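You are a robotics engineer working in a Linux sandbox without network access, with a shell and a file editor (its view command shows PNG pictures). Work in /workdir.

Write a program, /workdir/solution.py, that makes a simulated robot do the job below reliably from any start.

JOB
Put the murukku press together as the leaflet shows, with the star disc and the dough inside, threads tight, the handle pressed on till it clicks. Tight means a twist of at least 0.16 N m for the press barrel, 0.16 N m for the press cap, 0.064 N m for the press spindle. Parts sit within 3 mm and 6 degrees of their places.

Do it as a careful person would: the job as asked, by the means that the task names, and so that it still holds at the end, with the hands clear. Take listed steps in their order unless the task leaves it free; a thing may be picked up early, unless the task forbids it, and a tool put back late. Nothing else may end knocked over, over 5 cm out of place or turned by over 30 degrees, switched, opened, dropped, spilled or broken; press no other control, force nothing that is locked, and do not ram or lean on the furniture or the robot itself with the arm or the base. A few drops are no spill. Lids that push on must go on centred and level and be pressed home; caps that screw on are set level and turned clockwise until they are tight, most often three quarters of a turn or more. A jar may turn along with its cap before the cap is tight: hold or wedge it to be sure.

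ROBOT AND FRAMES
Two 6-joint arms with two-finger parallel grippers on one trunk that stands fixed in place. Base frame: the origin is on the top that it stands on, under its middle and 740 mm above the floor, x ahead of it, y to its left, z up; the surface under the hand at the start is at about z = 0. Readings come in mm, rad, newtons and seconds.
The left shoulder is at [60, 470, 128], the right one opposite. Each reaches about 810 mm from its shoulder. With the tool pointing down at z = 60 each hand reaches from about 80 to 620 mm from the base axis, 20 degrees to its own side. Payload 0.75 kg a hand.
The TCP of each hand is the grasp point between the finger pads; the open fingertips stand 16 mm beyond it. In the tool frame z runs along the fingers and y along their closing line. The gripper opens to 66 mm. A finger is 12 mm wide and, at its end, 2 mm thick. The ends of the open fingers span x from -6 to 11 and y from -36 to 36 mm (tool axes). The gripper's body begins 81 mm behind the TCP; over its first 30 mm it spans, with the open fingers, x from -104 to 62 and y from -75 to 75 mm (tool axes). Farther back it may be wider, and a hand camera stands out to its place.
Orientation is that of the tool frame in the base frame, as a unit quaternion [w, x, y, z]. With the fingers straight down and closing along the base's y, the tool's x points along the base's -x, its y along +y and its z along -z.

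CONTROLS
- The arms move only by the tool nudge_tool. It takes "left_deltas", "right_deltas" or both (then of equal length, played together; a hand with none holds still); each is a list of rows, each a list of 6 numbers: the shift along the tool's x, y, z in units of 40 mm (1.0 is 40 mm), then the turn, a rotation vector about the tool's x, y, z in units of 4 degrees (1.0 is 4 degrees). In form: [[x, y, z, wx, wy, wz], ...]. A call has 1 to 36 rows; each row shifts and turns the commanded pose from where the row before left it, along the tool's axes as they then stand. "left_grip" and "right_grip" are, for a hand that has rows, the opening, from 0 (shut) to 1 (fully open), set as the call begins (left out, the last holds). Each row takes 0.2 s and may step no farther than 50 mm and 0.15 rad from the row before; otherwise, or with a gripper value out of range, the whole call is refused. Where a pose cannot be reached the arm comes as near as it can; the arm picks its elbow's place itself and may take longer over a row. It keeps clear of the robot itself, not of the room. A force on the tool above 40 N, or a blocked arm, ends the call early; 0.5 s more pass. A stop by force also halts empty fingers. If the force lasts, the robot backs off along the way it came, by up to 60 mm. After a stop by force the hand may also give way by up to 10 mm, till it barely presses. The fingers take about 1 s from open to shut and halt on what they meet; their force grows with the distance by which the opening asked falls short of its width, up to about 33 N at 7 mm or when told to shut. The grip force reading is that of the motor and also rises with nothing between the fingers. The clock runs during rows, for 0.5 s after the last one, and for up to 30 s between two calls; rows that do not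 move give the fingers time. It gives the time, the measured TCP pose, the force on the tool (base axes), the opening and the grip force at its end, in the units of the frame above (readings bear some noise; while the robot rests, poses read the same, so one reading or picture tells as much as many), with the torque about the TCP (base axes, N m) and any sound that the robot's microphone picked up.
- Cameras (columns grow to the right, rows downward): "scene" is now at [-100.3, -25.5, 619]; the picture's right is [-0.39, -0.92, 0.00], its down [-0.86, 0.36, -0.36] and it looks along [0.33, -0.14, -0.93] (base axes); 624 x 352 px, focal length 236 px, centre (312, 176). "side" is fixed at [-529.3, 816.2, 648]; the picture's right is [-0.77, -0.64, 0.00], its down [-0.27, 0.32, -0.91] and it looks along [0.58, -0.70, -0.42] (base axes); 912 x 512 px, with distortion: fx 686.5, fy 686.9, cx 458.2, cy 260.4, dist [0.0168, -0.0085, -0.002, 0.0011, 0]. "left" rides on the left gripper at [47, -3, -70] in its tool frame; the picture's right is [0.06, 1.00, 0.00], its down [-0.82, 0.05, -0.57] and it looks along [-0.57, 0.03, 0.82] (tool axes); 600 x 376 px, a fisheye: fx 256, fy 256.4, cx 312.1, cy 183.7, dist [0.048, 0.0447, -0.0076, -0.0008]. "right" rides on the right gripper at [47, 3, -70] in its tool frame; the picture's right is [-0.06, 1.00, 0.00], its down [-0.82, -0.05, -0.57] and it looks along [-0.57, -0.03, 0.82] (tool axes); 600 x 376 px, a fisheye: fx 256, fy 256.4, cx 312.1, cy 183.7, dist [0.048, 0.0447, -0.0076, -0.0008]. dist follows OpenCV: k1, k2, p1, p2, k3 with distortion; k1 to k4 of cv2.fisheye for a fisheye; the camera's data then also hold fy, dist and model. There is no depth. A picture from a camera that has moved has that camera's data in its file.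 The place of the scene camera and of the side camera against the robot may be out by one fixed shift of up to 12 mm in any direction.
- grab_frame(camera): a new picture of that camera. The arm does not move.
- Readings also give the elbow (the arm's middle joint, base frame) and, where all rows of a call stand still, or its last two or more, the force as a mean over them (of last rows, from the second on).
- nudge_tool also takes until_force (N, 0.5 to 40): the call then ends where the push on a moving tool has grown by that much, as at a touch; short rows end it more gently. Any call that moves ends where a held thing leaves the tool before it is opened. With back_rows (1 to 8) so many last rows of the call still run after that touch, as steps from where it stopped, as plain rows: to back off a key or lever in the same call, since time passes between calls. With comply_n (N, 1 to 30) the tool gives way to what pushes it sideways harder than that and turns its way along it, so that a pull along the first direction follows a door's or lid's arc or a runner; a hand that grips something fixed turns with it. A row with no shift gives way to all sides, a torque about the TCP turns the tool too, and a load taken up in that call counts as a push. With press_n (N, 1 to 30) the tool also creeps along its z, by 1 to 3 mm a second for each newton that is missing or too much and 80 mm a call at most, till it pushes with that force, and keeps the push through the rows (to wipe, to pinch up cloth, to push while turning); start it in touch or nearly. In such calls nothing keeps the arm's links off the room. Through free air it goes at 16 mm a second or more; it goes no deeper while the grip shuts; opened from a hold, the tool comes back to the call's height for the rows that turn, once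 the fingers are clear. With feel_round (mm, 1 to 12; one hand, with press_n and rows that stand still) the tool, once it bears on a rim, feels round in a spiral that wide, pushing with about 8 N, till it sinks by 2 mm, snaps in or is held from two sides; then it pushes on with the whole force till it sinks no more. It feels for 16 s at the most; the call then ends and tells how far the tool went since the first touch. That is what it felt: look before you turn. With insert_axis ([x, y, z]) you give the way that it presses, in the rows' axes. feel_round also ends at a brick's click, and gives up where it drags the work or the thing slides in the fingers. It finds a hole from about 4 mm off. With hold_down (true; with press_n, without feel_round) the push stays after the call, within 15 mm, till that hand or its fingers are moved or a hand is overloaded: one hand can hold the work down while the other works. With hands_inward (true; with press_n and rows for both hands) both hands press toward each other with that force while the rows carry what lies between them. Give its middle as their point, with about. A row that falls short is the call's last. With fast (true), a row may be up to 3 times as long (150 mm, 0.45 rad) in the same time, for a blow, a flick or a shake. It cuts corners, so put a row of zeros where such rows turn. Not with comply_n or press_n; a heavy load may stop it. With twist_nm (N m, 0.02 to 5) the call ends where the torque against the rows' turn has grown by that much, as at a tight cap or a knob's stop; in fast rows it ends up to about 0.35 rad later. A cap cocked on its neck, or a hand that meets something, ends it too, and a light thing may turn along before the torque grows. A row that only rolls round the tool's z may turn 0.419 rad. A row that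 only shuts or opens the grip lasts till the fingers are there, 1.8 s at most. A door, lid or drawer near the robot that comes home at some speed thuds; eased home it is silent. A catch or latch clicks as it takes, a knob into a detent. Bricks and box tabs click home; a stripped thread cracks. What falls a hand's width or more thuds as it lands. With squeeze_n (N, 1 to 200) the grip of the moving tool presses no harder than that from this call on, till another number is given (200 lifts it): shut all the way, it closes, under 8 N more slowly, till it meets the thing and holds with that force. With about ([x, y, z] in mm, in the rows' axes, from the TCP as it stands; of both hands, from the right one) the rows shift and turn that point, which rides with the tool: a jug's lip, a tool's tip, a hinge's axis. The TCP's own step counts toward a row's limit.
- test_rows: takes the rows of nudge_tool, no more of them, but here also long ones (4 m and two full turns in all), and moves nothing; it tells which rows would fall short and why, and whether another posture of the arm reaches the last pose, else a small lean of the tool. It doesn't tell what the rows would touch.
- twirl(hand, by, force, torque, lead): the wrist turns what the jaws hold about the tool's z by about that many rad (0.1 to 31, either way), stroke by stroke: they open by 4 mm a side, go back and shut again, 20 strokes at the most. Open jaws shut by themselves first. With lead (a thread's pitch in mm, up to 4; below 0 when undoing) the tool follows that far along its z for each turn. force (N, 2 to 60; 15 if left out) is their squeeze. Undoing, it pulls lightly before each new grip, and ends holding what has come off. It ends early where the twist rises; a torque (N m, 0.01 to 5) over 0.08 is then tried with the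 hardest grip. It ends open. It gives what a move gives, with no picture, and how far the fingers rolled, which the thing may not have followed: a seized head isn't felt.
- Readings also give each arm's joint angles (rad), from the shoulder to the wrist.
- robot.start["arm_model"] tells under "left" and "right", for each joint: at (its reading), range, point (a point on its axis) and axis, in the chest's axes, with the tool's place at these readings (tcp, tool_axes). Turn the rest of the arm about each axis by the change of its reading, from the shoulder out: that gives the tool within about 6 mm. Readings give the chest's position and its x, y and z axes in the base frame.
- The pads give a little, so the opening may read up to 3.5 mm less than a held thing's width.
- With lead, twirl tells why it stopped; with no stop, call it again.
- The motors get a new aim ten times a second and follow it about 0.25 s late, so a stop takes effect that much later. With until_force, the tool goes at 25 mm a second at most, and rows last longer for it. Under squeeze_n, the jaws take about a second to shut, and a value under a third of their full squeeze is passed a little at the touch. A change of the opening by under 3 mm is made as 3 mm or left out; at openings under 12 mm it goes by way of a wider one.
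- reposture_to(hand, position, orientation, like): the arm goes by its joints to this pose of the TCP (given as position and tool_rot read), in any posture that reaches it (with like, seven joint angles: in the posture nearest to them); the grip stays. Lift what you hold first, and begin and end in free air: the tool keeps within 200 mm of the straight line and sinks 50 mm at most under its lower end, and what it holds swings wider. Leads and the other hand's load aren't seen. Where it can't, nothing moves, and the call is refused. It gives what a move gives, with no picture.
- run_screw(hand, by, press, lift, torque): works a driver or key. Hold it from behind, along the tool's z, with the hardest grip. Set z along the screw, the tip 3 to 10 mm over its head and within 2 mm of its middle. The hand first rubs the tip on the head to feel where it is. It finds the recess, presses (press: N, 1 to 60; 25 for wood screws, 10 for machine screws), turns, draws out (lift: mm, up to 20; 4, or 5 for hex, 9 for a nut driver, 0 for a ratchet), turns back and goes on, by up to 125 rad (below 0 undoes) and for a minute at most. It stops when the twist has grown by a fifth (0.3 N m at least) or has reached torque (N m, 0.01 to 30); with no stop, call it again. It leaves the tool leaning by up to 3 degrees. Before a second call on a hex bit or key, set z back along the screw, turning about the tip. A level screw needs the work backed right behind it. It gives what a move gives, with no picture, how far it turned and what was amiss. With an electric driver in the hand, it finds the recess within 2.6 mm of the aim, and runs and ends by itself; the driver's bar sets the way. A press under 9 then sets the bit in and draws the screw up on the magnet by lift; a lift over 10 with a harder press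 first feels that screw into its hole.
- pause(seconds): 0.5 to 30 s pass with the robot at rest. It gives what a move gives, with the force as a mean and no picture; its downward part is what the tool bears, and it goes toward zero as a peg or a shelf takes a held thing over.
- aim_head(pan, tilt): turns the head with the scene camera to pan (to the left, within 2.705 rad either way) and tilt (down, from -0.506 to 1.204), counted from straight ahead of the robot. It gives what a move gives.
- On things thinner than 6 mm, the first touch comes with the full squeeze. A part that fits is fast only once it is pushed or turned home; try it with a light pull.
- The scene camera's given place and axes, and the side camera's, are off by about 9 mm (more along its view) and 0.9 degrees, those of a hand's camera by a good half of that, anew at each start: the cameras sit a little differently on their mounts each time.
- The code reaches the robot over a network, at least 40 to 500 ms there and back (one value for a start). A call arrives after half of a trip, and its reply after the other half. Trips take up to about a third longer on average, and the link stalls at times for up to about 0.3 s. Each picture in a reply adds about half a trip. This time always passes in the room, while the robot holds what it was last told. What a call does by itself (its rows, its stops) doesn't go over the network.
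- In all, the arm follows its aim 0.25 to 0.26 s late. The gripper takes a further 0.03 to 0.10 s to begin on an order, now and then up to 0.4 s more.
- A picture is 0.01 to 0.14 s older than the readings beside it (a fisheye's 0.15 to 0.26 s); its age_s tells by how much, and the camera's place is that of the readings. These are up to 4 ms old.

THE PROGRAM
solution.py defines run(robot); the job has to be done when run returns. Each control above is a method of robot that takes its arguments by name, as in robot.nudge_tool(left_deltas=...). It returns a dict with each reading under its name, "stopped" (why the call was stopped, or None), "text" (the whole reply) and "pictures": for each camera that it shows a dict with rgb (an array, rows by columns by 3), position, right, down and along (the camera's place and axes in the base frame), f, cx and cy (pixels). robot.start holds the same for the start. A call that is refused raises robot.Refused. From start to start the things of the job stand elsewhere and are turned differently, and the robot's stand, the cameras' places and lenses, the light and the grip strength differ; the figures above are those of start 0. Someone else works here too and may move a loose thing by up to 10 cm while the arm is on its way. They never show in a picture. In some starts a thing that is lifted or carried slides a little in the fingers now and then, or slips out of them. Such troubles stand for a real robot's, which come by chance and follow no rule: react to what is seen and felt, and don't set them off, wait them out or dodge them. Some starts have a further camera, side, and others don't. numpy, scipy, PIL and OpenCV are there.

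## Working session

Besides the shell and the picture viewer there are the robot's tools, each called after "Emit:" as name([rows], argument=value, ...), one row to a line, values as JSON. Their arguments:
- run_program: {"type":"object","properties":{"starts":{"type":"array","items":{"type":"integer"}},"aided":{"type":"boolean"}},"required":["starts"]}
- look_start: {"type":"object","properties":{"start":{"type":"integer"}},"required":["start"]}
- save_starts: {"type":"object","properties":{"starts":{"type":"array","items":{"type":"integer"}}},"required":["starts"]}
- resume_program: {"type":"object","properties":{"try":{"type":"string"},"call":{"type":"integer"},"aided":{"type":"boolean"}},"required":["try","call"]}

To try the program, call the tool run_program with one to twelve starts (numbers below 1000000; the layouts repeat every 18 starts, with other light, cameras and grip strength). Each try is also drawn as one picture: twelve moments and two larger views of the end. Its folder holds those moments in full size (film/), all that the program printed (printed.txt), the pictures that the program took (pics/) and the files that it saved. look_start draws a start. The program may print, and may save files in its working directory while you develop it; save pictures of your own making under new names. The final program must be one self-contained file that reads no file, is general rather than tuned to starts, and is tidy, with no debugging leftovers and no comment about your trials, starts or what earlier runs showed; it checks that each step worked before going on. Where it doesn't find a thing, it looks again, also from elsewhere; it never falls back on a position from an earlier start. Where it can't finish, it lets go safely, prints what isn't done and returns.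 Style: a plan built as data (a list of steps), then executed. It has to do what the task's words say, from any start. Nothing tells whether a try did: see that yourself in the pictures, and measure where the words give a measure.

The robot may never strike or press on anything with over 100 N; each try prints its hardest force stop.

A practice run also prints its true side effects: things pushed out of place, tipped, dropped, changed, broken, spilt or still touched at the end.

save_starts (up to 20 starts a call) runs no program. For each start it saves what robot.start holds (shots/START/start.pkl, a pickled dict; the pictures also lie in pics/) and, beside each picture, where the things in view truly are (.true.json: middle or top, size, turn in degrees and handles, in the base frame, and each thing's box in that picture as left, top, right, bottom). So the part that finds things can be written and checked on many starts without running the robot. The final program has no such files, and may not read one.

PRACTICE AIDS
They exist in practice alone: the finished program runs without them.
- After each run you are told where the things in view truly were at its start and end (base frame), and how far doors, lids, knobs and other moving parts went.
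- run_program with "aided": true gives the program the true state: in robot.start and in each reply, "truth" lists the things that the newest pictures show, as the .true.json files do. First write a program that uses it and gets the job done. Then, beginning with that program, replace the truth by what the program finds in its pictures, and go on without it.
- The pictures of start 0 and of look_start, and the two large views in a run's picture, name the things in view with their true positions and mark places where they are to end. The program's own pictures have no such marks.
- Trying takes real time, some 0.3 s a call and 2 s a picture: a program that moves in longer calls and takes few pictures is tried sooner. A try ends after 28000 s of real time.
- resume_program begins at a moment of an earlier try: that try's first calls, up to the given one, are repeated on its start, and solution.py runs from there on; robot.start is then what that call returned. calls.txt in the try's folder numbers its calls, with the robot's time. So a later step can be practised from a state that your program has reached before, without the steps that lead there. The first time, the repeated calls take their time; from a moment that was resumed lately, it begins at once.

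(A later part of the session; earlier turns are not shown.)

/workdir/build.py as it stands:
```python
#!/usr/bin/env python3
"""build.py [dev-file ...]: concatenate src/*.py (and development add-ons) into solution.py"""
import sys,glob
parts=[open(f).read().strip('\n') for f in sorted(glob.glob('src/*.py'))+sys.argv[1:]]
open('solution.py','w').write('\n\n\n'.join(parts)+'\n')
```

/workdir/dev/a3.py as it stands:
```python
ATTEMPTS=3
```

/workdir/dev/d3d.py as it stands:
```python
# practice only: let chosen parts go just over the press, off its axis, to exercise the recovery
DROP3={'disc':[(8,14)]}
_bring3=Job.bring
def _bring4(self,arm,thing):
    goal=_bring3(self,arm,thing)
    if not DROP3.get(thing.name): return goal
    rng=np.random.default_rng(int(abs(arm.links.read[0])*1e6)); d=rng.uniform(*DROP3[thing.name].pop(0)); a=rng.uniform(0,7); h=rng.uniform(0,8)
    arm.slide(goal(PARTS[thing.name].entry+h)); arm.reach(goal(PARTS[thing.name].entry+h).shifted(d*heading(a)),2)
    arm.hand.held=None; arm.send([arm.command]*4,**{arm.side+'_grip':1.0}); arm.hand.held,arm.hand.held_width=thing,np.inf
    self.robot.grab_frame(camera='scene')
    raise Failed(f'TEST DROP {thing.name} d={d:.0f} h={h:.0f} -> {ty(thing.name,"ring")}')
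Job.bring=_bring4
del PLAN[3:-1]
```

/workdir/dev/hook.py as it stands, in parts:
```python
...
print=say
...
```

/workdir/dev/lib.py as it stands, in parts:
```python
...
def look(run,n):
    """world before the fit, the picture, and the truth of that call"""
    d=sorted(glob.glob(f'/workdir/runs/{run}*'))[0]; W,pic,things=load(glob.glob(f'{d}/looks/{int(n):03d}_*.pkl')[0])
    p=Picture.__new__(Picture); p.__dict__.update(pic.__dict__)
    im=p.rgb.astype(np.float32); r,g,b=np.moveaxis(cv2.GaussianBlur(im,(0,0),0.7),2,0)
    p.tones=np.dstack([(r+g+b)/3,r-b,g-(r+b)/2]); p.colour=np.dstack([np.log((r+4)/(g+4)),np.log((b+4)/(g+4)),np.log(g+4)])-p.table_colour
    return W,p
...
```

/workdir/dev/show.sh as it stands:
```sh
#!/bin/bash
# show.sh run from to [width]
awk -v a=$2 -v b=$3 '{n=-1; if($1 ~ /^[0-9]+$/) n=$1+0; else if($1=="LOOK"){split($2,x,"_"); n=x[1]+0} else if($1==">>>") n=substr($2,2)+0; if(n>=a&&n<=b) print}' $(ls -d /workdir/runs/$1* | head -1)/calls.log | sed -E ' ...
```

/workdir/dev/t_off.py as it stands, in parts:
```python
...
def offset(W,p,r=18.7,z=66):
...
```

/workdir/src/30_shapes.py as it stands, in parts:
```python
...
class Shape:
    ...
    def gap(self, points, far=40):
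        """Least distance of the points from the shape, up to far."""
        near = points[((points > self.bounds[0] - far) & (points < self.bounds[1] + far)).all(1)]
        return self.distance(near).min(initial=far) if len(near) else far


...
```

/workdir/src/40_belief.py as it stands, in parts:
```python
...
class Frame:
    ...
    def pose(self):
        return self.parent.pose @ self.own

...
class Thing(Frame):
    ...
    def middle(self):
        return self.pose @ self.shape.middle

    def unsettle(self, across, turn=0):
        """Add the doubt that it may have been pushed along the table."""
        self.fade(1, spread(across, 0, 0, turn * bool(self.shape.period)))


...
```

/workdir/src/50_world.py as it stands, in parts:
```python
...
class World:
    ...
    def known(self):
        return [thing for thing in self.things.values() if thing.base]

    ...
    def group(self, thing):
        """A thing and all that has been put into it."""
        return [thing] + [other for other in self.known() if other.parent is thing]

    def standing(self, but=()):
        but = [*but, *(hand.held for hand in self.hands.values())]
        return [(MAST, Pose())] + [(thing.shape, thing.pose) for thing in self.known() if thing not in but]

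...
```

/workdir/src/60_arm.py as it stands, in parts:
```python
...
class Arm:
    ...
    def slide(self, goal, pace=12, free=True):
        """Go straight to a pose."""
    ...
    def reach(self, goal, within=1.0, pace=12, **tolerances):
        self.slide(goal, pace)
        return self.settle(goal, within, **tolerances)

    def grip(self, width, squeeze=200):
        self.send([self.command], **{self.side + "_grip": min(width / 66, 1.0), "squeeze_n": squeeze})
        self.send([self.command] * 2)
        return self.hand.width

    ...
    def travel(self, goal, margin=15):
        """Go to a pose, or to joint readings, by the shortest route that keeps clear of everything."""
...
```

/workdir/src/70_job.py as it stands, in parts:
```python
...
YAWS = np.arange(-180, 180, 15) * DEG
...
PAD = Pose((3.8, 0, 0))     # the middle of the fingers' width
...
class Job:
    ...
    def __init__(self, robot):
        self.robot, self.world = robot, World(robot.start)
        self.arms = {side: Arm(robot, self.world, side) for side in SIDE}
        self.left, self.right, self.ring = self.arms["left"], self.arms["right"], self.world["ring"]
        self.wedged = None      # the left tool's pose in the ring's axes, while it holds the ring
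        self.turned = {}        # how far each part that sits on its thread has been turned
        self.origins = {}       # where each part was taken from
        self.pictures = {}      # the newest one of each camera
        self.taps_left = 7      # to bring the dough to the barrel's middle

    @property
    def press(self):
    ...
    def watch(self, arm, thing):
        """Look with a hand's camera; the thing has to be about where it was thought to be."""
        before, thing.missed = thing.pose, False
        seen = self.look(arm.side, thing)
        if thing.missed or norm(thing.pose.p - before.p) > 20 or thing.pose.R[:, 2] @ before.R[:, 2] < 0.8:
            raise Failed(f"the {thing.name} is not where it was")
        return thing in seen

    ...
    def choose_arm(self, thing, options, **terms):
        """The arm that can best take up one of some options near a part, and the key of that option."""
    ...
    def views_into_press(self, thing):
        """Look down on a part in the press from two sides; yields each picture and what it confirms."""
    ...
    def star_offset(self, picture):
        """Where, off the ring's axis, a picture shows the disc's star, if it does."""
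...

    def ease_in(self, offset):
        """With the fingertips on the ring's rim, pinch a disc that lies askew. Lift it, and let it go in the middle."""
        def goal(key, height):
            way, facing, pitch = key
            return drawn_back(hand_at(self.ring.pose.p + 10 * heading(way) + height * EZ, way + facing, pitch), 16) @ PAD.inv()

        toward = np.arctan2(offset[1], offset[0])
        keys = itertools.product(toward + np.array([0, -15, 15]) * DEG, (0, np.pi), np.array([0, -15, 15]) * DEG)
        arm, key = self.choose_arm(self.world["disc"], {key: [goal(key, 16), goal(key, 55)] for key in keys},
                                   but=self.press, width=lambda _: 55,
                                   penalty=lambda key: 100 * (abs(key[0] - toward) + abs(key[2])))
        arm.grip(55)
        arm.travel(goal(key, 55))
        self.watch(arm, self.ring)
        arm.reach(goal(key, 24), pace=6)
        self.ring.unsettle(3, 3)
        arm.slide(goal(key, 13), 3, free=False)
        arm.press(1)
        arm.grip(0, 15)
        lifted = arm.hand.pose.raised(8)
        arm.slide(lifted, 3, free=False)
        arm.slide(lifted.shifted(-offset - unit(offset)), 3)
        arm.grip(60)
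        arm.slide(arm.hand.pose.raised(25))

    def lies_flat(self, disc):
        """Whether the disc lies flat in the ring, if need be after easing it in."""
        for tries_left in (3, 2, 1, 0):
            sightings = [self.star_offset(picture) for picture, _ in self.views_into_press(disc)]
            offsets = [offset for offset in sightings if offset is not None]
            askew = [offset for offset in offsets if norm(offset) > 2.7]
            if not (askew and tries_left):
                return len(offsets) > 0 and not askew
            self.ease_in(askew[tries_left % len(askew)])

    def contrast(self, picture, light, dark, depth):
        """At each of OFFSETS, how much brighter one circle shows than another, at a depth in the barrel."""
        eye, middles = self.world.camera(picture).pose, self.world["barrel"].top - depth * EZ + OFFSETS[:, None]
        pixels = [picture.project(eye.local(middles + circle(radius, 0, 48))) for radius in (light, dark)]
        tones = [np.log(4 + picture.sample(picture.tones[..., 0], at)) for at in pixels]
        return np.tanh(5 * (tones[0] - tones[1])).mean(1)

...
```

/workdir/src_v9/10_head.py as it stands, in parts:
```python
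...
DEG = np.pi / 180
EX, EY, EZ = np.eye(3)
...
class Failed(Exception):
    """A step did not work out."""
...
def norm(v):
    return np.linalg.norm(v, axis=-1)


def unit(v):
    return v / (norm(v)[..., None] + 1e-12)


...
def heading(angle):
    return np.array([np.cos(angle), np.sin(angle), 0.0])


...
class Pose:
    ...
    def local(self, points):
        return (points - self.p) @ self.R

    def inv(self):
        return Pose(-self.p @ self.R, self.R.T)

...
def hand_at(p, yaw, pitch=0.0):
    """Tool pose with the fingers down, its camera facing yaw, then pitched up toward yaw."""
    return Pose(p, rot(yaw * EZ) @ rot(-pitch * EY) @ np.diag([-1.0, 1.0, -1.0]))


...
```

Emit:
run_program(starts=[66,60,62,64], aided=true)

```text
start 66: the program ran to its end; ended at 432 s after 243 calls; force stops 0; side effects: none; picture: runs/065_start66/film.png
truly, at the start (base frame, mm): press foot ring middle [128.0, -20.0, 12.0], turned -54.0 degrees; star disc middle [7.0, 208.0, 28.0], turned -94.0 degrees; roll of dough middle [167.0, 305.0, 40.0], turned -91.0 degrees; press piston middle [-74.0, -104.0, 16.0], turned -104.0 degrees; press barrel middle [206.0, 176.0, 53.0], turned -78.0 degrees; press cap middle [-3.0, -304.0, 13.0], turned -120.0 degrees; press spindle middle [199.0, -159.0, 63.0], turned -119.0 degrees; press handle middle [143.0, -259.0, 28.0], turned -119.0 degrees; murukku press leaflet middle [416.0, -52.0, 133.0], turned -102.0 degrees; spindle holder middle [162.0, -224.0, 19.0], turned -119.0 degrees; steel saucer middle [167.0, 305.0, 6.0], turned -91.0 degrees; ribbon disc middle [2.0, 125.0, 28.0], turned -94.0 degrees; disc holder middle [7.0, 208.0, 13.0], turned -94.0 degrees; fine-hole disc middle [12.0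, 291.0, 28.0], turned -94.0 degrees
truly, at the end (base frame, mm): press foot ring middle [154.0, -20.0, 12.0], turned -56.0 degrees; star disc middle [153.0, -25.0, 13.0], turned -74.0 degrees; roll of dough middle [167.0, 305.0, 40.0], turned -91.0 degrees; press piston middle [-74.0, -104.0, 16.0], turned -104.0 degrees; press barrel middle [206.0, 176.0, 53.0], turned -78.0 degrees; press cap middle [-3.0, -304.0, 13.0], turned -120.0 degrees; press spindle middle [199.0, -159.0, 63.0], turned -119.0 degrees; press handle middle [143.0, -259.0, 28.0], turned -119.0 degrees; spindle holder middle [162.0, -224.0, 19.0], turned -119.0 degrees; steel saucer middle [167.0, 305.0, 6.0], turned -91.0 degrees; fine-hole disc middle [12.0, 291.0, 28.0], turned -94.0 degrees; disc holder middle [7.0, 208.0, 13.0], turned -94.0 degrees; ribbon disc middle [2.0, 125.0, 28.0], turned -94.0 degrees; murukku press leaflet middle [416.0, -52.0, 133.0], turned -102.0 degrees
@48 lay the star disc into the ring: TEST DROP disc d=9 h=4 -> disc@48 [126, -26] yaw-70 z-2 t24 ring@48 [128, -20] yaw-54 z0 t0
@144 lay the star disc into the ring: the fingers missed the disc
@239 lay the star disc into the ring: the fingers missed the disc
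@243 Not done: lay the star disc into the ring; take the hands away

start 60: the program ran to its end; ended at 451 s after 248 calls; force stops 0; side effects: none; picture: runs/065_start60/film.png
truly, at the start (base frame, mm): press foot ring middle [104.0, 12.0, 12.0], turned -81.0 degrees; star disc middle [20.0, 223.0, 28.0], turned -85.0 degrees; roll of dough middle [177.0, 268.0, 40.0], turned -89.0 degrees; press piston middle [67.0, -160.0, 16.0], turned -66.0 degrees; press barrel middle [131.0, 130.0, 53.0], turned -103.0 degrees; press cap middle [-29.0, -282.0, 13.0], turned -60.0 degrees; press spindle middle [203.0, -135.0, 63.0], turned -88.0 degrees; press handle middle [207.0, -250.0, 28.0], turned -88.0 degrees; murukku press leaflet middle [366.0, 98.0, 133.0], turned -91.0 degrees; spindle holder middle [205.0, -210.0, 19.0], turned -88.0 degrees; steel saucer middle [177.0, 268.0, 6.0], turned -89.0 degrees; ribbon disc middle [27.0, 141.0, 28.0], turned -85.0 degrees; disc holder middle [20.0, 223.0, 13.0], turned -85.0 degrees; fine-hole disc middle [14.0, 306.0, 28.0], turned -85.0 degrees
truly, at the end (base frame, mm): press foot ring middle [151.0, -63.0, 12.0], turned -54.0 degrees; star disc middle [155.0, -59.0, 13.0], turned 84.0 degrees; roll of dough middle [177.0, 268.0, 40.0], turned -89.0 degrees; press piston middle [67.0, -160.0, 16.0], turned -66.0 degrees; press barrel middle [131.0, 130.0, 53.0], turned -103.0 degrees; press cap middle [-28.0, -283.0, 13.0], turned -60.0 degrees; press spindle middle [209.0, -150.0, 63.0], turned -88.0 degrees; press handle middle [213.0, -264.0, 28.0], turned -88.0 degrees; steel saucer middle [177.0, 268.0, 6.0], turned -89.0 degrees; spindle holder middle [211.0, -225.0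, 19.0], turned -88.0 degrees; fine-hole disc middle [14.0, 306.0, 28.0], turned -85.0 degrees; disc holder middle [20.0, 223.0, 13.0], turned -85.0 degrees; ribbon disc middle [27.0, 141.0, 28.0], turned -85.0 degrees; murukku press leaflet middle [366.0, 98.0, 133.0], turned -91.0 degrees
@45 lay the star disc into the ring: TEST DROP disc d=13 h=2 -> disc@45 [109, 16] yaw71 z-3 t24 ring@45 [104, 12] yaw-81 z0 t0
@139 lay the star disc into the ring: the fingers missed the disc
@244 lay the star disc into the ring: the fingers missed the disc
@248 Not done: lay the star disc into the ring; take the hands away

start 62: the program ran to its end; ended at 411 s after 233 calls; force stops 0; side effects: none; picture: runs/065_start62/film.png
truly, at the start (base frame, mm): press foot ring middle [114.0, -23.0, 12.0], turned -101.0 degrees; star disc middle [22.0, 217.0, 28.0], turned -116.0 degrees; roll of dough middle [224.0, 286.0, 40.0], turned -75.0 degrees; press piston middle [-17.0, -161.0, 16.0], turned -96.0 degrees; press barrel middle [229.0, 112.0, 53.0], turned -91.0 degrees; press cap middle [-8.0, -288.0, 13.0], turned -62.0 degrees; press spindle middle [259.0, -150.0, 63.0], turned -95.0 degrees; press handle middle [248.0, -265.0, 28.0], turned -95.0 degrees; murukku press leaflet middle [465.0, -5.0, 133.0], turned -102.0 degrees; steel saucer middle [224.0, 286.0, 6.0], turned -75.0 degrees; spindle holder middle [252.0, -225.0, 19.0], turned -95.0 degrees; fine-hole disc middle [59.0, 292.0, 28.0], turned -116.0 degrees; disc holder middle [22.0, 217.0, 13.0], turned -116.0 degrees; ribbon disc middle [-15.0, 143.0, 28.0], turned -116.0 degrees
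truly, at the end (base frame, mm): press foot ring middle [151.0, 3.0, 12.0], turned -92.0 degrees; star disc middle [148.0, 6.0, 12.0], turned -36.0 degrees; roll of dough middle [224.0, 286.0, 40.0], turned -75.0 degrees; press piston middle [-17.0, -161.0, 16.0], turned -96.0 degrees; press barrel middle [229.0, 112.0, 53.0], turned -91.0 degrees; press cap middle [-8.0, -288.0, 13.0], turned -62.0 degrees; press spindle middle [259.0, -150.0, 63.0], turned -95.0 degrees; press handle middle [248.0, -265.0, 28.0], turned -95.0 degrees; fine-hole disc middle [59.0, 292.0, 28.0], turned -116.0 degrees; steel saucer middle [224.0, 286.0, 6.0], turned -75.0 degrees; spindle holder middle [252.0, -225.0, 19.0], turned -95.0 degrees; disc holder middle [22.0, 217.0, 13.0], turned -116.0 degrees; ribbon disc middle [-15.0, 143.0, 28.0], turned -116.0 degrees; murukku press leaflet middle [465.0, -5.0, 133.0], turned -102.0 degrees
@44 lay the star disc into the ring: TEST DROP disc d=10 h=7 -> disc@44 [110, -20] yaw-53 z1 t20 ring@44 [114, -23] yaw-101 z0 t0
@141 lay the star disc into the ring: the fingers missed the disc
@229 lay the star disc into the ring: the fingers missed the disc
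@233 Not done: lay the star disc into the ring; take the hands away

start 64: the program ran to its end; ended at 303 s after 160 calls; force stops 0; side effects: none; picture: runs/065_start64/film.png
truly, at the start (base frame, mm): press foot ring middle [188.0, 62.0, 12.0], turned -105.0 degrees; star disc middle [29.0, 210.0, 28.0], turned -81.0 degrees; roll of dough middle [323.0, 367.0, 40.0], turned -119.0 degrees; press piston middle [98.0, -90.0, 16.0], turned -120.0 degrees; press barrel middle [209.0, 195.0, 53.0], turned -83.0 degrees; press cap middle [-39.0, -184.0, 13.0], turned -93.0 degrees; press spindle middle [219.0, -72.0, 63.0], turned -102.0 degrees; press handle middle [196.0, -185.0, 28.0], turned -102.0 degrees; steel saucer middle [323.0, 367.0, 6.0], turned -119.0 degrees; spindle holder middle [204.0, -146.0, 19.0], turned -102.0 degrees
truly, at the end (base frame, mm): press foot ring middle [148.0, -11.0, 12.0], turned 104.0 degrees; star disc middle [149.0, -11.0, 6.0], turned -46.0 degrees; roll of dough middle [323.0, 367.0, 40.0], turned -119.0 degrees; press piston middle [98.0, -90.0, 16.0], turned -120.0 degrees; press barrel middle [209.0, 195.0, 53.0], turned -83.0 degrees; press cap middle [-39.0, -184.0, 13.0], turned -93.0 degrees; press spindle middle [219.0, -72.0, 63.0], turned -102.0 degrees; press handle middle [196.0, -185.0, 28.0], turned -102.0 degrees; steel saucer middle [323.0, 367.0, 6.0], turned -119.0 degrees; spindle holder middle [204.0, -146.0, 19.0], turned -102.0 degrees; fine-hole disc middle [16.0, 292.0, 28.0], turned -81.0 degrees; disc holder middle [29.0, 210.0, 13.0], turned -81.0 degrees; ribbon disc middle [42.0, 128.0, 28.0], turned -81.0 degrees; murukku press leaflet middle [414.0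, 23.0, 133.0], turned -96.0 degrees
@20 stand the ring where both hands reach it: the ring is not where it was
@83 lay the star disc into the ring: TEST DROP disc d=12 h=7 -> disc@83 [144, 5] yaw-56 z0 t19 ring@83 [149, 3] yaw106 z0 t0
@160 The press is assembled.
```

```bash
cd /workdir && for s in 66 62 60; do echo == $s; grep -A1 "left_grip: 0.0, squeeze_n: 15" runs/065_start$s/calls.log | grep "left: 2}" | sed 's/nudge //;s/ t=\[[^]]*\]//' | cut -c1-110 | sed -n 2,4p; done; dev/show.sh 065_start62 54 76 130 | grep -v "^  L"; sed -n '/^def hand_shape/,/^$/p' src/30_shapes.py
```

```text
== 66
71 {left: 2} t=124.5 p=[131.4,-22.6,32.7] f=[-1.2,-0.1,2.3] w=0.0 g=24.4 
90 {left: 2} t=161.3 p=[148.4,-28.4,34.3] f=[-1.3,1.7,0.4] w=0.0 g=12.6 
111 {left: 2} t=200.9 p=[160.3,-30.7,35.3] f=[-0.8,1.4,0.3] w=0.0 g=26.0 
== 62
68 {left: 2} t=117.5 p=[103.2,-17.0,36.7] f=[-1.6,-3.3,6.8] w=0.0 g=26.2 
90 {left: 2} t=159.4 p=[109.9,-13.1,37.5] f=[-1.7,-1.3,6.3] w=0.0 g=17.4 
111 {left: 2} t=198.9 p=[121.2,-6.5,38.1] f=[-2.3,-0.7,7.8] w=0.0 g=0.8 
== 60
68 {left: 2} t=120.0 p=[115.6,18.3,33.6] f=[0.8,-1.3,0.8] w=3.4 g=0.1 
87 {left: 2} t=154.9 p=[116.0,22.3,34.4] f=[-0.7,2.0,0.2] w=0.0 g=26.0 
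106 {left: 2} t=189.6 p=[117.1,13.9,34.7] f=[-1.4,6.5,8.9] w=4.4 g=2.1 
>>> @54 star [-2.9  1.4] disc@54 [110, -20] yaw-53 z1 t20 ring@54 [114, -23] yaw-101 z0 t0
55 {left: 21} t=93.9 p=[112.5,-20.0,72.0] f=[-0.3,2.1,0.1] w=65.9 g=0.1 
>>> @56 star [-2.4  3.9] disc@56 [110, -20] yaw-53 z1 t20 ring@56 [114, -23] yaw-101 z0 t0
57 {left: 1, left_grip: 0.83, sq: 200} t=95.2 p=[112.2,-20.4,72.4] f=[-0.5,1.0,-1.5] w=54.7 g=0.1 
58 {left: 2} t=96.2 p=[112.2,-20.4,72.4] f=[-0.2,1.7,-0.6] w=54.7 g=0.2 
59 {left: 20} t=100.9 p=[110.0,-14.4,74.6] f=[-0.5,1.4,-0.6] w=54.7 g=0.0 
61 {left: 12} t=104.2 p=[110.1,-16.7,46.3] f=[0.8,-0.9,0.1] w=54.7 g=0.0 
62 {left: 5} t=105.8 p=[109.9,-13.9,42.4] f=[-0.2,1.0,-0.5] w=54.7 g=0.1 
63 {left: 5} t=107.4 p=[109.5,-17.2,45.9] f=[0.7,-2.3,0.9] w=54.7 g=0.1 
64 {left: 5} t=109.2 p=[109.7,-14.7,45.6] f=[-0.3,0.5,-0.4] w=54.7 g=0.0 
65 {left: 8} t=111.3 p=[110.4,-15.9,35.7] f=[0.2,0.5,1.8] w=54.7 g=0.1 
66 {left: 5} t=112.9 p=[110.4,-15.9,35.6] f=[0.2,-2.1,9.8] w=54.7 g=0.0 
67 {left: 1, left_grip: 0.0, sq: 15} t=116.5 p=[103.2,-17.0,36.7] f=[-2.3,-3.5,7.2] w=0.0 g=25.7 
68 {left: 2} t=117.5 p=[103.2,-17.0,36.7] f=[-1.6,-3.3,6.8] w=0.0 g=26.2 
69 {left: 6} t=119.2 p=[109.3,-14.5,43.0] f=[0.5,0.6,-2.1] w=0.0 g=25.9 
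70 {left: 9} t=121.6 p=[105.0,-21.2,45.6] f=[-0.4,2.8,0.4] w=0.0 g=25.9 
71 {left: 1, left_grip: 0.91, sq: 200} t=123.2 p=[105.0,-23.0,45.6] f=[0.6,-2.4,0.5] w=60.1 g=0.0 
72 {left: 2} t=124.2 p=[105.0,-23.0,45.6] f=[1.0,-2.6,-0.1] w=60.1 g=0.1 
73 {left: 8} t=126.3 p=[104.1,-22.3,67.9] f=[0.6,-2.2,-0.1] w=60.1 g=0.0 
74 {left: 5} t=128.0 p=[115.2,-19.8,72.3] f=[0.2,-0.7,-1.5] w=60.1 g=0.1 
>>> @75 star [-1.   3.1] disc@75 [119, -10] yaw-49 z3 t18 ring@75 [122, -14] yaw-101 z0 t0
76 {left: 21} t=133.1 p=[120.6,-11.1,73.6] f=[0.6,1.2,-0.8] w=60.1 g=0.0 
def hand_shape(width):
    """The gripper in the tool's axes."""
    def finger(x0, x1, y0, y1, z0, z1):
        return [Box((x0, width / 2 + y0, z0), (x1, width / 2 + y1, z1)),
                Box((x0, -width / 2 - y1, z0), (x1, -width / 2 - y0, z1))]
    return Shape(0, finger(-5, 11, 0, 6, 2, 16) + finger(-10, 14, 0, 13, -12, 2) + finger(-16, 17, 0, 21, -27, -12)
                 + finger(-24, 20, 4, 32, -50, -27) + finger(-27, 20, 6, 42, -81, -50)
                 + [Box((-35, -75, -112), (25, 75, -81)), Box((-110, -22, -145), (-20, 22, -95)),
                    Box((25, -16, -100), (62, 16, -64)), Box((-32, -34, -235), (32, 34, -112))])
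```

```bash
cd /workdir && cat > /tmp/e.py <<'EOF'
s=open('src/70_job.py').read()
a=s.index('    def ease_in('); b=s.index('    def lies_flat(')
s=s[:a]+'''    def ease_in(self, offset, angle):
        """Bear on a disc that lies askew, at an angle from its raised side, to rock its low edge out of the hole."""
        def goal(yaw, height, draw=0):
            spot = self.ring.pose.p + 19 * heading(raised + angle) - draw * heading(raised)
            return hand_at(spot + (height + 16) * EZ, yaw) @ PAD.inv()

        raised = np.arctan2(offset[1], offset[0])
        options = {yaw: [goal(yaw, 8), goal(yaw, 55)] for yaw in raised + angle + np.array([90, -90, 70, -70, 110, -110]) * DEG}
        arm, yaw = self.choose_arm(self.world["disc"], options, but=self.press, width=lambda _: 0)
        arm.travel(goal(yaw, 55))
        self.watch(arm, self.ring)
        arm.grip(0, 10)
        arm.reach(goal(yaw, 26), pace=6)
        self.ring.unsettle(3, 3)
        for height, draw in ((5, 0), (3, 12), (40, 12)):
            arm.slide(goal(yaw, height, draw), 3, free=False)
        arm.grip(66)

'''+s[b:]
s=s.replace("self.ease_in(askew[tries_left % len(askew)])","self.ease_in(askew[tries_left % len(askew)], {3: 100, 2: -60, 1: 0}[tries_left] * DEG)")
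open('src/70_job.py','w').write(s)
EOF
python3 /tmp/e.py; ./build.py dev/hook.py dev/d3d.py dev/a3.py
```

```text
(no output)
```

Emit:
run_program(starts=[66,60,62,64], aided=true)

```text
start 66: the program ran to its end; ended at 302 s after 149 calls; force stops 0; side effects: none; picture: runs/066_start66/film.png
truly, at the start (base frame, mm): press foot ring middle [128.0, -20.0, 12.0], turned -54.0 degrees; star disc middle [7.0, 208.0, 28.0], turned -94.0 degrees; roll of dough middle [167.0, 305.0, 40.0], turned -91.0 degrees; press piston middle [-74.0, -104.0, 16.0], turned -104.0 degrees; press barrel middle [206.0, 176.0, 53.0], turned -78.0 degrees; press cap middle [-3.0, -304.0, 13.0], turned -120.0 degrees; press spindle middle [199.0, -159.0, 63.0], turned -119.0 degrees; press handle middle [143.0, -259.0, 28.0], turned -119.0 degrees; murukku press leaflet middle [416.0, -52.0, 133.0], turned -102.0 degrees; spindle holder middle [162.0, -224.0, 19.0], turned -119.0 degrees; steel saucer middle [167.0, 305.0, 6.0], turned -91.0 degrees; ribbon disc middle [2.0, 125.0, 28.0], turned -94.0 degrees; disc holder middle [7.0, 208.0, 13.0], turned -94.0 degrees; fine-hole disc middle [12.0, 291.0, 28.0], turned -94.0 degrees
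truly, at the end (base frame, mm): press foot ring middle [130.0, -23.0, 12.0], turned -50.0 degrees; star disc middle [131.0, -23.0, 6.0], turned -74.0 degrees; roll of dough middle [167.0, 305.0, 40.0], turned -91.0 degrees; press piston middle [-74.0, -104.0, 16.0], turned -104.0 degrees; press barrel middle [206.0, 176.0, 53.0], turned -78.0 degrees; press cap middle [-3.0, -304.0, 13.0], turned -120.0 degrees; press spindle middle [199.0, -159.0, 63.0], turned -119.0 degrees; press handle middle [143.0, -259.0, 28.0], turned -119.0 degrees; spindle holder middle [162.0, -224.0, 19.0], turned -119.0 degrees; steel saucer middle [167.0, 305.0, 6.0], turned -91.0 degrees; fine-hole disc middle [12.0, 291.0, 28.0], turned -94.0 degrees; disc holder middle [7.0, 208.0, 13.0], turned -94.0 degrees; ribbon disc middle [2.0, 125.0, 28.0], turned -94.0 degrees; murukku press leaflet middle [416.0, -52.0, 133.0], turned -102.0 degrees
@42 lay the star disc into the ring: TEST DROP disc d=11 h=2 -> disc@42 [123, -24] yaw-71 z-2 t23 ring@42 [128, -20] yaw-54 z0 t0
@119 lay the star disc into the ring: the fingers missed the disc
@149 The press is assembled.

start 60: the program ran to its end; ended at 129 s after 67 calls; force stops 0; side effects: none; picture: runs/066_start60/film.png
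truly, at the start (base frame, mm): press foot ring middle [104.0, 12.0, 12.0], turned -81.0 degrees; star disc middle [20.0, 223.0, 28.0], turned -85.0 degrees; roll of dough middle [177.0, 268.0, 40.0], turned -89.0 degrees; press piston middle [67.0, -160.0, 16.0], turned -66.0 degrees; press barrel middle [131.0, 130.0, 53.0], turned -103.0 degrees; press cap middle [-29.0, -282.0, 13.0], turned -60.0 degrees; press spindle middle [203.0, -135.0, 63.0], turned -88.0 degrees; press handle middle [207.0, -250.0, 28.0], turned -88.0 degrees; murukku press leaflet middle [366.0, 98.0, 133.0], turned -91.0 degrees; spindle holder middle [205.0, -210.0, 19.0], turned -88.0 degrees; steel saucer middle [177.0, 268.0, 6.0], turned -89.0 degrees; ribbon disc middle [27.0, 141.0, 28.0], turned -85.0 degrees; disc holder middle [20.0, 223.0, 13.0], turned -85.0 degrees; fine-hole disc middle [14.0, 306.0, 28.0], turned -85.0 degrees
truly, at the end (base frame, mm): press foot ring middle [104.0, 12.0, 12.0], turned -81.0 degrees; star disc middle [103.0, 17.0, 13.0], turned 60.0 degrees; roll of dough middle [177.0, 268.0, 40.0], turned -89.0 degrees; press piston middle [67.0, -160.0, 16.0], turned -66.0 degrees; press barrel middle [131.0, 130.0, 53.0], turned -103.0 degrees; press cap middle [-29.0, -282.0, 13.0], turned -60.0 degrees; press spindle middle [203.0, -135.0, 63.0], turned -88.0 degrees; press handle middle [207.0, -250.0, 28.0], turned -88.0 degrees; steel saucer middle [177.0, 268.0, 6.0], turned -89.0 degrees; spindle holder middle [205.0, -210.0, 19.0], turned -88.0 degrees; fine-hole disc middle [14.0, 306.0, 28.0], turned -85.0 degrees; disc holder middle [20.0, 223.0, 13.0], turned -85.0 degrees; murukku press leaflet middle [366.0, 98.0, 133.0], turned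 -91.0 degrees; ribbon disc middle [27.0, 141.0, 28.0], turned -85.0 degrees
@47 lay the star disc into the ring: TEST DROP disc d=13 h=3 -> disc@47 [103, 17] yaw60 z-1 t21 ring@47 [104, 12] yaw-81 z0 t0
@60 lay the star disc into the ring: neither hand can get at the disc
@66 lay the star disc into the ring: neither hand can get at the disc
@67 Not done: lay the star disc into the ring; take the hands away

start 62: the program ran to its end; ended at 209 s after 106 calls; force stops 0; side effects: none; picture: runs/066_start62/film.png
truly, at the start (base frame, mm): press foot ring middle [114.0, -23.0, 12.0], turned -101.0 degrees; star disc middle [22.0, 217.0, 28.0], turned -116.0 degrees; roll of dough middle [224.0, 286.0, 40.0], turned -75.0 degrees; press piston middle [-17.0, -161.0, 16.0], turned -96.0 degrees; press barrel middle [229.0, 112.0, 53.0], turned -91.0 degrees; press cap middle [-8.0, -288.0, 13.0], turned -62.0 degrees; press spindle middle [259.0, -150.0, 63.0], turned -95.0 degrees; press handle middle [248.0, -265.0, 28.0], turned -95.0 degrees; murukku press leaflet middle [465.0, -5.0, 133.0], turned -102.0 degrees; steel saucer middle [224.0, 286.0, 6.0], turned -75.0 degrees; spindle holder middle [252.0, -225.0, 19.0], turned -95.0 degrees; fine-hole disc middle [59.0, 292.0, 28.0], turned -116.0 degrees; disc holder middle [22.0, 217.0, 13.0], turned -116.0 degrees; ribbon disc middle [-15.0, 143.0, 28.0], turned -116.0 degrees
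truly, at the end (base frame, mm): press foot ring middle [115.0, -21.0, 12.0], turned -100.0 degrees; star disc middle [115.0, -20.0, 6.0], turned -54.0 degrees; roll of dough middle [224.0, 286.0, 40.0], turned -75.0 degrees; press piston middle [-17.0, -161.0, 16.0], turned -96.0 degrees; press barrel middle [229.0, 112.0, 53.0], turned -91.0 degrees; press cap middle [-8.0, -288.0, 13.0], turned -62.0 degrees; press spindle middle [259.0, -150.0, 63.0], turned -95.0 degrees; press handle middle [248.0, -265.0, 28.0], turned -95.0 degrees; fine-hole disc middle [59.0, 292.0, 28.0], turned -116.0 degrees; steel saucer middle [224.0, 286.0, 6.0], turned -75.0 degrees; spindle holder middle [252.0, -225.0, 19.0], turned -95.0 degrees; disc holder middle [22.0, 217.0, 13.0], turned -116.0 degrees; ribbon disc middle [-15.0, 143.0, 28.0], turned -116.0 degrees; murukku press leaflet middle [465.0, -5.0, 133.0], turned -102.0 degrees
@43 lay the star disc into the ring: TEST DROP disc d=14 h=1 -> disc@43 [113, -28] yaw-55 z-1 t21 ring@43 [114, -23] yaw-101 z0 t0
@106 The press is assembled.

start 64: the program ran to its end; ended at 196 s after 109 calls; force stops 0; side effects: none; picture: runs/066_start64/film.png
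truly, at the start (base frame, mm): press foot ring middle [188.0, 62.0, 12.0], turned -105.0 degrees; star disc middle [29.0, 210.0, 28.0], turned -81.0 degrees; roll of dough middle [323.0, 367.0, 40.0], turned -119.0 degrees; press piston middle [98.0, -90.0, 16.0], turned -120.0 degrees; press barrel middle [209.0, 195.0, 53.0], turned -83.0 degrees; press cap middle [-39.0, -184.0, 13.0], turned -93.0 degrees; press spindle middle [219.0, -72.0, 63.0], turned -102.0 degrees; press handle middle [196.0, -185.0, 28.0], turned -102.0 degrees; steel saucer middle [323.0, 367.0, 6.0], turned -119.0 degrees; spindle holder middle [204.0, -146.0, 19.0], turned -102.0 degrees
truly, at the end (base frame, mm): press foot ring middle [139.0, 0.0, 12.0], turned -105.0 degrees; star disc middle [138.0, -6.0, 13.0], turned -64.0 degrees; roll of dough middle [323.0, 367.0, 40.0], turned -119.0 degrees; press piston middle [98.0, -90.0, 16.0], turned -120.0 degrees; press barrel middle [209.0, 195.0, 53.0], turned -83.0 degrees; press cap middle [-39.0, -184.0, 13.0], turned -93.0 degrees; press spindle middle [219.0, -72.0, 63.0], turned -102.0 degrees; press handle middle [196.0, -185.0, 28.0], turned -102.0 degrees; steel saucer middle [323.0, 367.0, 6.0], turned -119.0 degrees; fine-hole disc middle [16.0, 292.0, 28.0], turned -81.0 degrees; spindle holder middle [204.0, -146.0, 19.0], turned -102.0 degrees; disc holder middle [29.0, 210.0, 13.0], turned -81.0 degrees; ribbon disc middle [42.0, 128.0, 28.0], turned -81.0 degrees; murukku press leaflet middle [414.0, 23.0, 133.0], turned -96.0 degrees
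@79 lay the star disc into the ring: TEST DROP disc d=11 h=5 -> disc@79 [138, -6] yaw-64 z-2 t23 ring@79 [139, 0] yaw-105 z0 t0
@89 lay the star disc into the ring: neither hand can get at the disc
@105 lay the star disc into the ring: the disc cannot be made out
@109 Not done: lay the star disc into the ring; take the hands away
```

```bash
cd /workdir && for s in 66 62; do echo == $s; grep -B3 "left_grip: 1.0" runs/066_start$s/calls.log | grep "w=0\.[0-9]" | sed 's/nudge //;s/ t=\[[^]]*\]//' | cut -c1-80 | awk 'NR%3!=0'; grep "star \[" runs/066_start$s/calls.log | awk 'NR%2==0' | cut -c1-110; done; python3 - <<'EOF'
exec(open('/workdir/dev/lib.py').read())
W,p=look('066_start60',59)
print([ (t.name,t.pose.p.round()) for t in W.known()])
for shape,at in W.standing(W.group(W['ring'])): print(at.p.round(), shape.gap(at.local(W['ring'].pose.p[None]+[[0,0,20]])))
EOF
```

```text
== 66
61 {left: 13} t=110.9 p=[154.9,-18.4,23.2] f=[-0.5,0.0,4.0] w=0.5 g=0.0 
62 {left: 9} t=113.3 p=[156.2,-9.5,19.0] f=[-0.5,-4.7,0.5] w=0.2 g=0.0 
77 {left: 13} t=153.9 p=[121.9,-2.4,33.2] f=[-0.1,3.7,14.1] w=0.0 g=26.3 
78 {left: 12} t=156.9 p=[131.6,5.6,29.2] f=[-0.1,-0.5,1.5] w=0.0 g=25.9 
91 {left: 13} t=186.3 p=[126.9,-29.1,33.2] f=[0.0,2.7,16.9] w=0.0 g=25.0 
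92 {left: 12} t=189.3 p=[133.9,-23.3,30.0] f=[-0.5,-4.0,7.5] w=0.0 g=25.6 
116 {left: 1, left_grip: 0.0, squeeze_n: 15} t=234.3 p=[149.3,-8.0,46.8] f=[0.6,
117 {left: 2} t=235.3 p=[149.3,-8.0,46.8] f=[-0.1,0.1,0.0] w=0.0 g=18.6 
137 {left: 9} t=275.1 p=[151.1,-30.1,21.8] f=[-0.3,-3.8,2.1] w=0.0 g=0.0 
138 {left: 20} t=279.7 p=[155.7,-26.0,52.4] f=[-0.9,-1.1,-1.5] w=0.0 g=0.1 
>>> @55 star [-2.3 -5. ] disc@55 [123, -24] yaw-71 z-2 t23 ring@55 [128, -20] yaw-54 z0 t0
>>> @69 star [-7.1 -2.9] disc@69 [123, -21] yaw-71 z1 t22 ring@69 [129, -19] yaw-53 z0 t0
>>> @85 star [-2.9 -3.1] disc@85 [123, -23] yaw-69 z2 t20 ring@85 [128, -21] yaw-52 z0 t0
>>> @99 star [-3.1 -2. ] disc@99 [123, -25] yaw-68 z2 t20 ring@99 [128, -23] yaw-52 z0 t0
>>> @130 star [-6.7 -2.9] disc@130 [123, -25] yaw-68 z2 t20 ring@130 [128, -23] yaw-52 z0 t0
>>> @144 star [0.6 1.2] disc@144 [131, -23] yaw-74 z4 t0 ring@144 [130, -23] yaw-50 z0 t0
>>> @148 star [ 0.4 -0.1] disc@148 [131, -23] yaw-74 z4 t0 ring@148 [130, -23] yaw-50 z0 t0
== 62
63 {left: 13} t=111.7 p=[131.3,-20.1,29.8] f=[-0.9,0.0,7.9] w=0.4 g=0.3 
64 {left: 9} t=114.1 p=[130.2,-10.3,25.1] f=[0.0,-4.4,0.9] w=0.0 g=0.0 
77 {left: 13} t=144.7 p=[98.3,-29.1,37.0] f=[-0.3,2.9,14.4] w=0.0 g=0.1 
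78 {left: 11} t=147.5 p=[100.5,-20.8,34.5] f=[0.9,-4.3,7.2] w=0.0 g=0.1 
93 {left: 13} t=180.2 p=[113.3,-41.6,27.7] f=[-1.2,1.1,1.6] w=0.0 g=0.0 
94 {left: 9} t=182.6 p=[116.0,-32.5,26.5] f=[0.2,-5.5,2.1] w=0.0 g=0.1 
>>> @56 star [ 0.8 -4.4] disc@56 [113, -28] yaw-55 z-1 t21 ring@56 [114, -23] yaw-101 z0 t0
>>> @71 star [-1.4 -5.4] disc@71 [112, -26] yaw-55 z-2 t24 ring@71 [115, -20] yaw-100 z0 t0
>>> @85 star [-0.7 -4.2] disc@85 [113, -27] yaw-55 z-1 t21 ring@85 [115, -22] yaw-100 z0 t0
>>> @101 star [-0.5  0.3] disc@101 [115, -20] yaw-54 z4 t0 ring@101 [115, -21] yaw-100 z0 t0
>>> @105 star [-0.9  1.2] disc@105 [115, -20] yaw-54 z4 t0 ring@105 [115, -21] yaw-100 z0 t0
[('ring', array([107.,   9.,   0.])), ('disc', array([107.,   9.,   4.])), ('barrel', array([133., 128.,   0.])), ('dough', array([179., 266.,   5.])), ('piston', array([  69., -160.,   -0.])), ('cap', array([ -26., -283.,   -0.])), ('spindle', array([ 204., -136.,   12.])), ('handle', array([ 208., -250.,   12.])), ('saucer', array([179., 266.,  -0.])), ('disc holder', array([ 23., 221.,   0.])), ('spindle holder', array([ 207., -211.,    0.])), ('leaflet', array([263.,  96.,   0.]))]
[0. 0. 0.] 40
[133. 128.   0.] 40
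[179. 266.   5.] 40
[  69. -160.   -0.] 40
[ -26. -283.   -0.] 40
[ 204. -136.   12.] 40
[ 208. -250.   12.] 40
[179. 266.  -0.] 40
[ 23. 221.   0.] 40
[ 207. -211.    0.] 40
[263.  96.   0.] 40
```

```bash
cd /workdir && cat > /tmp/e.py <<'EOF'
s=open('src/70_job.py').read()
a=s.index('    def ease_in('); b=s.index('    def contrast(')
s=s[:a]+'''    def ease_in(self, offset):
        """Bear on a disc that lies askew in the ring, and draw it to the middle."""
        def goal(yaw, height, drawn=0):
            spot = self.ring.pose.p + 19 * heading(way) - drawn * unit(offset)
            return hand_at(spot + (height + 16) * EZ, yaw) @ PAD.inv()

        way = np.arctan2(offset[1], offset[0]) + next(self.bearing_points) * DEG
        options = {yaw: [goal(yaw, 8), goal(yaw, 55)] for yaw in way + YAWS if abs(np.cos(yaw - way)) < 0.6}
        arm, yaw = self.choose_arm(self.world["disc"], options, but=self.press, width=lambda _: 0,
                                   penalty=lambda yaw: 50 * abs(np.cos(yaw - way)))
        arm.travel(goal(yaw, 55))
        self.watch(arm, self.ring)
        arm.grip(0, 10)
        arm.reach(goal(yaw, 26), pace=6)
        self.ring.unsettle(3, 3)
        for height, drawn in ((6, 0), (3, 12), (40, 12)):
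            arm.slide(goal(yaw, height, drawn), 3, free=False)
        arm.grip(66)

    def lies_flat(self, disc):
        """Whether the disc's star shows in the middle of the ring."""
        sightings = [self.star_offset(picture) for picture, _ in self.views_into_press(disc)]
        offsets = [offset for offset in sightings if offset is not None]
        askew = [offset for offset in offsets if norm(offset) > 2.7]
        if askew:
            self.ease_in(min(askew, key=norm))
            raise Failed("the disc lay askew")
        return len(offsets) > 0

'''+s[b:]
s=s.replace('''        self.taps_left = 7      # to bring the dough to the barrel's middle
''','''        self.taps_left = 7      # to bring the dough to the barrel's middle
        self.bearing_points = itertools.cycle((0, 0, 100, 0, -100))  # on an askew disc, from its raised side
''')
open('src/70_job.py','w').write(s)
EOF
python3 /tmp/e.py; ./build.py dev/hook.py dev/d3d.py; python3 -c "
import pickle,itertools; print(len(pickle.dumps(itertools.cycle((1,2)))))"
```

```text
77<string>:2: DeprecationWarning: Pickle, copy, and deepcopy support will be removed from itertools in Python 3.14.
```

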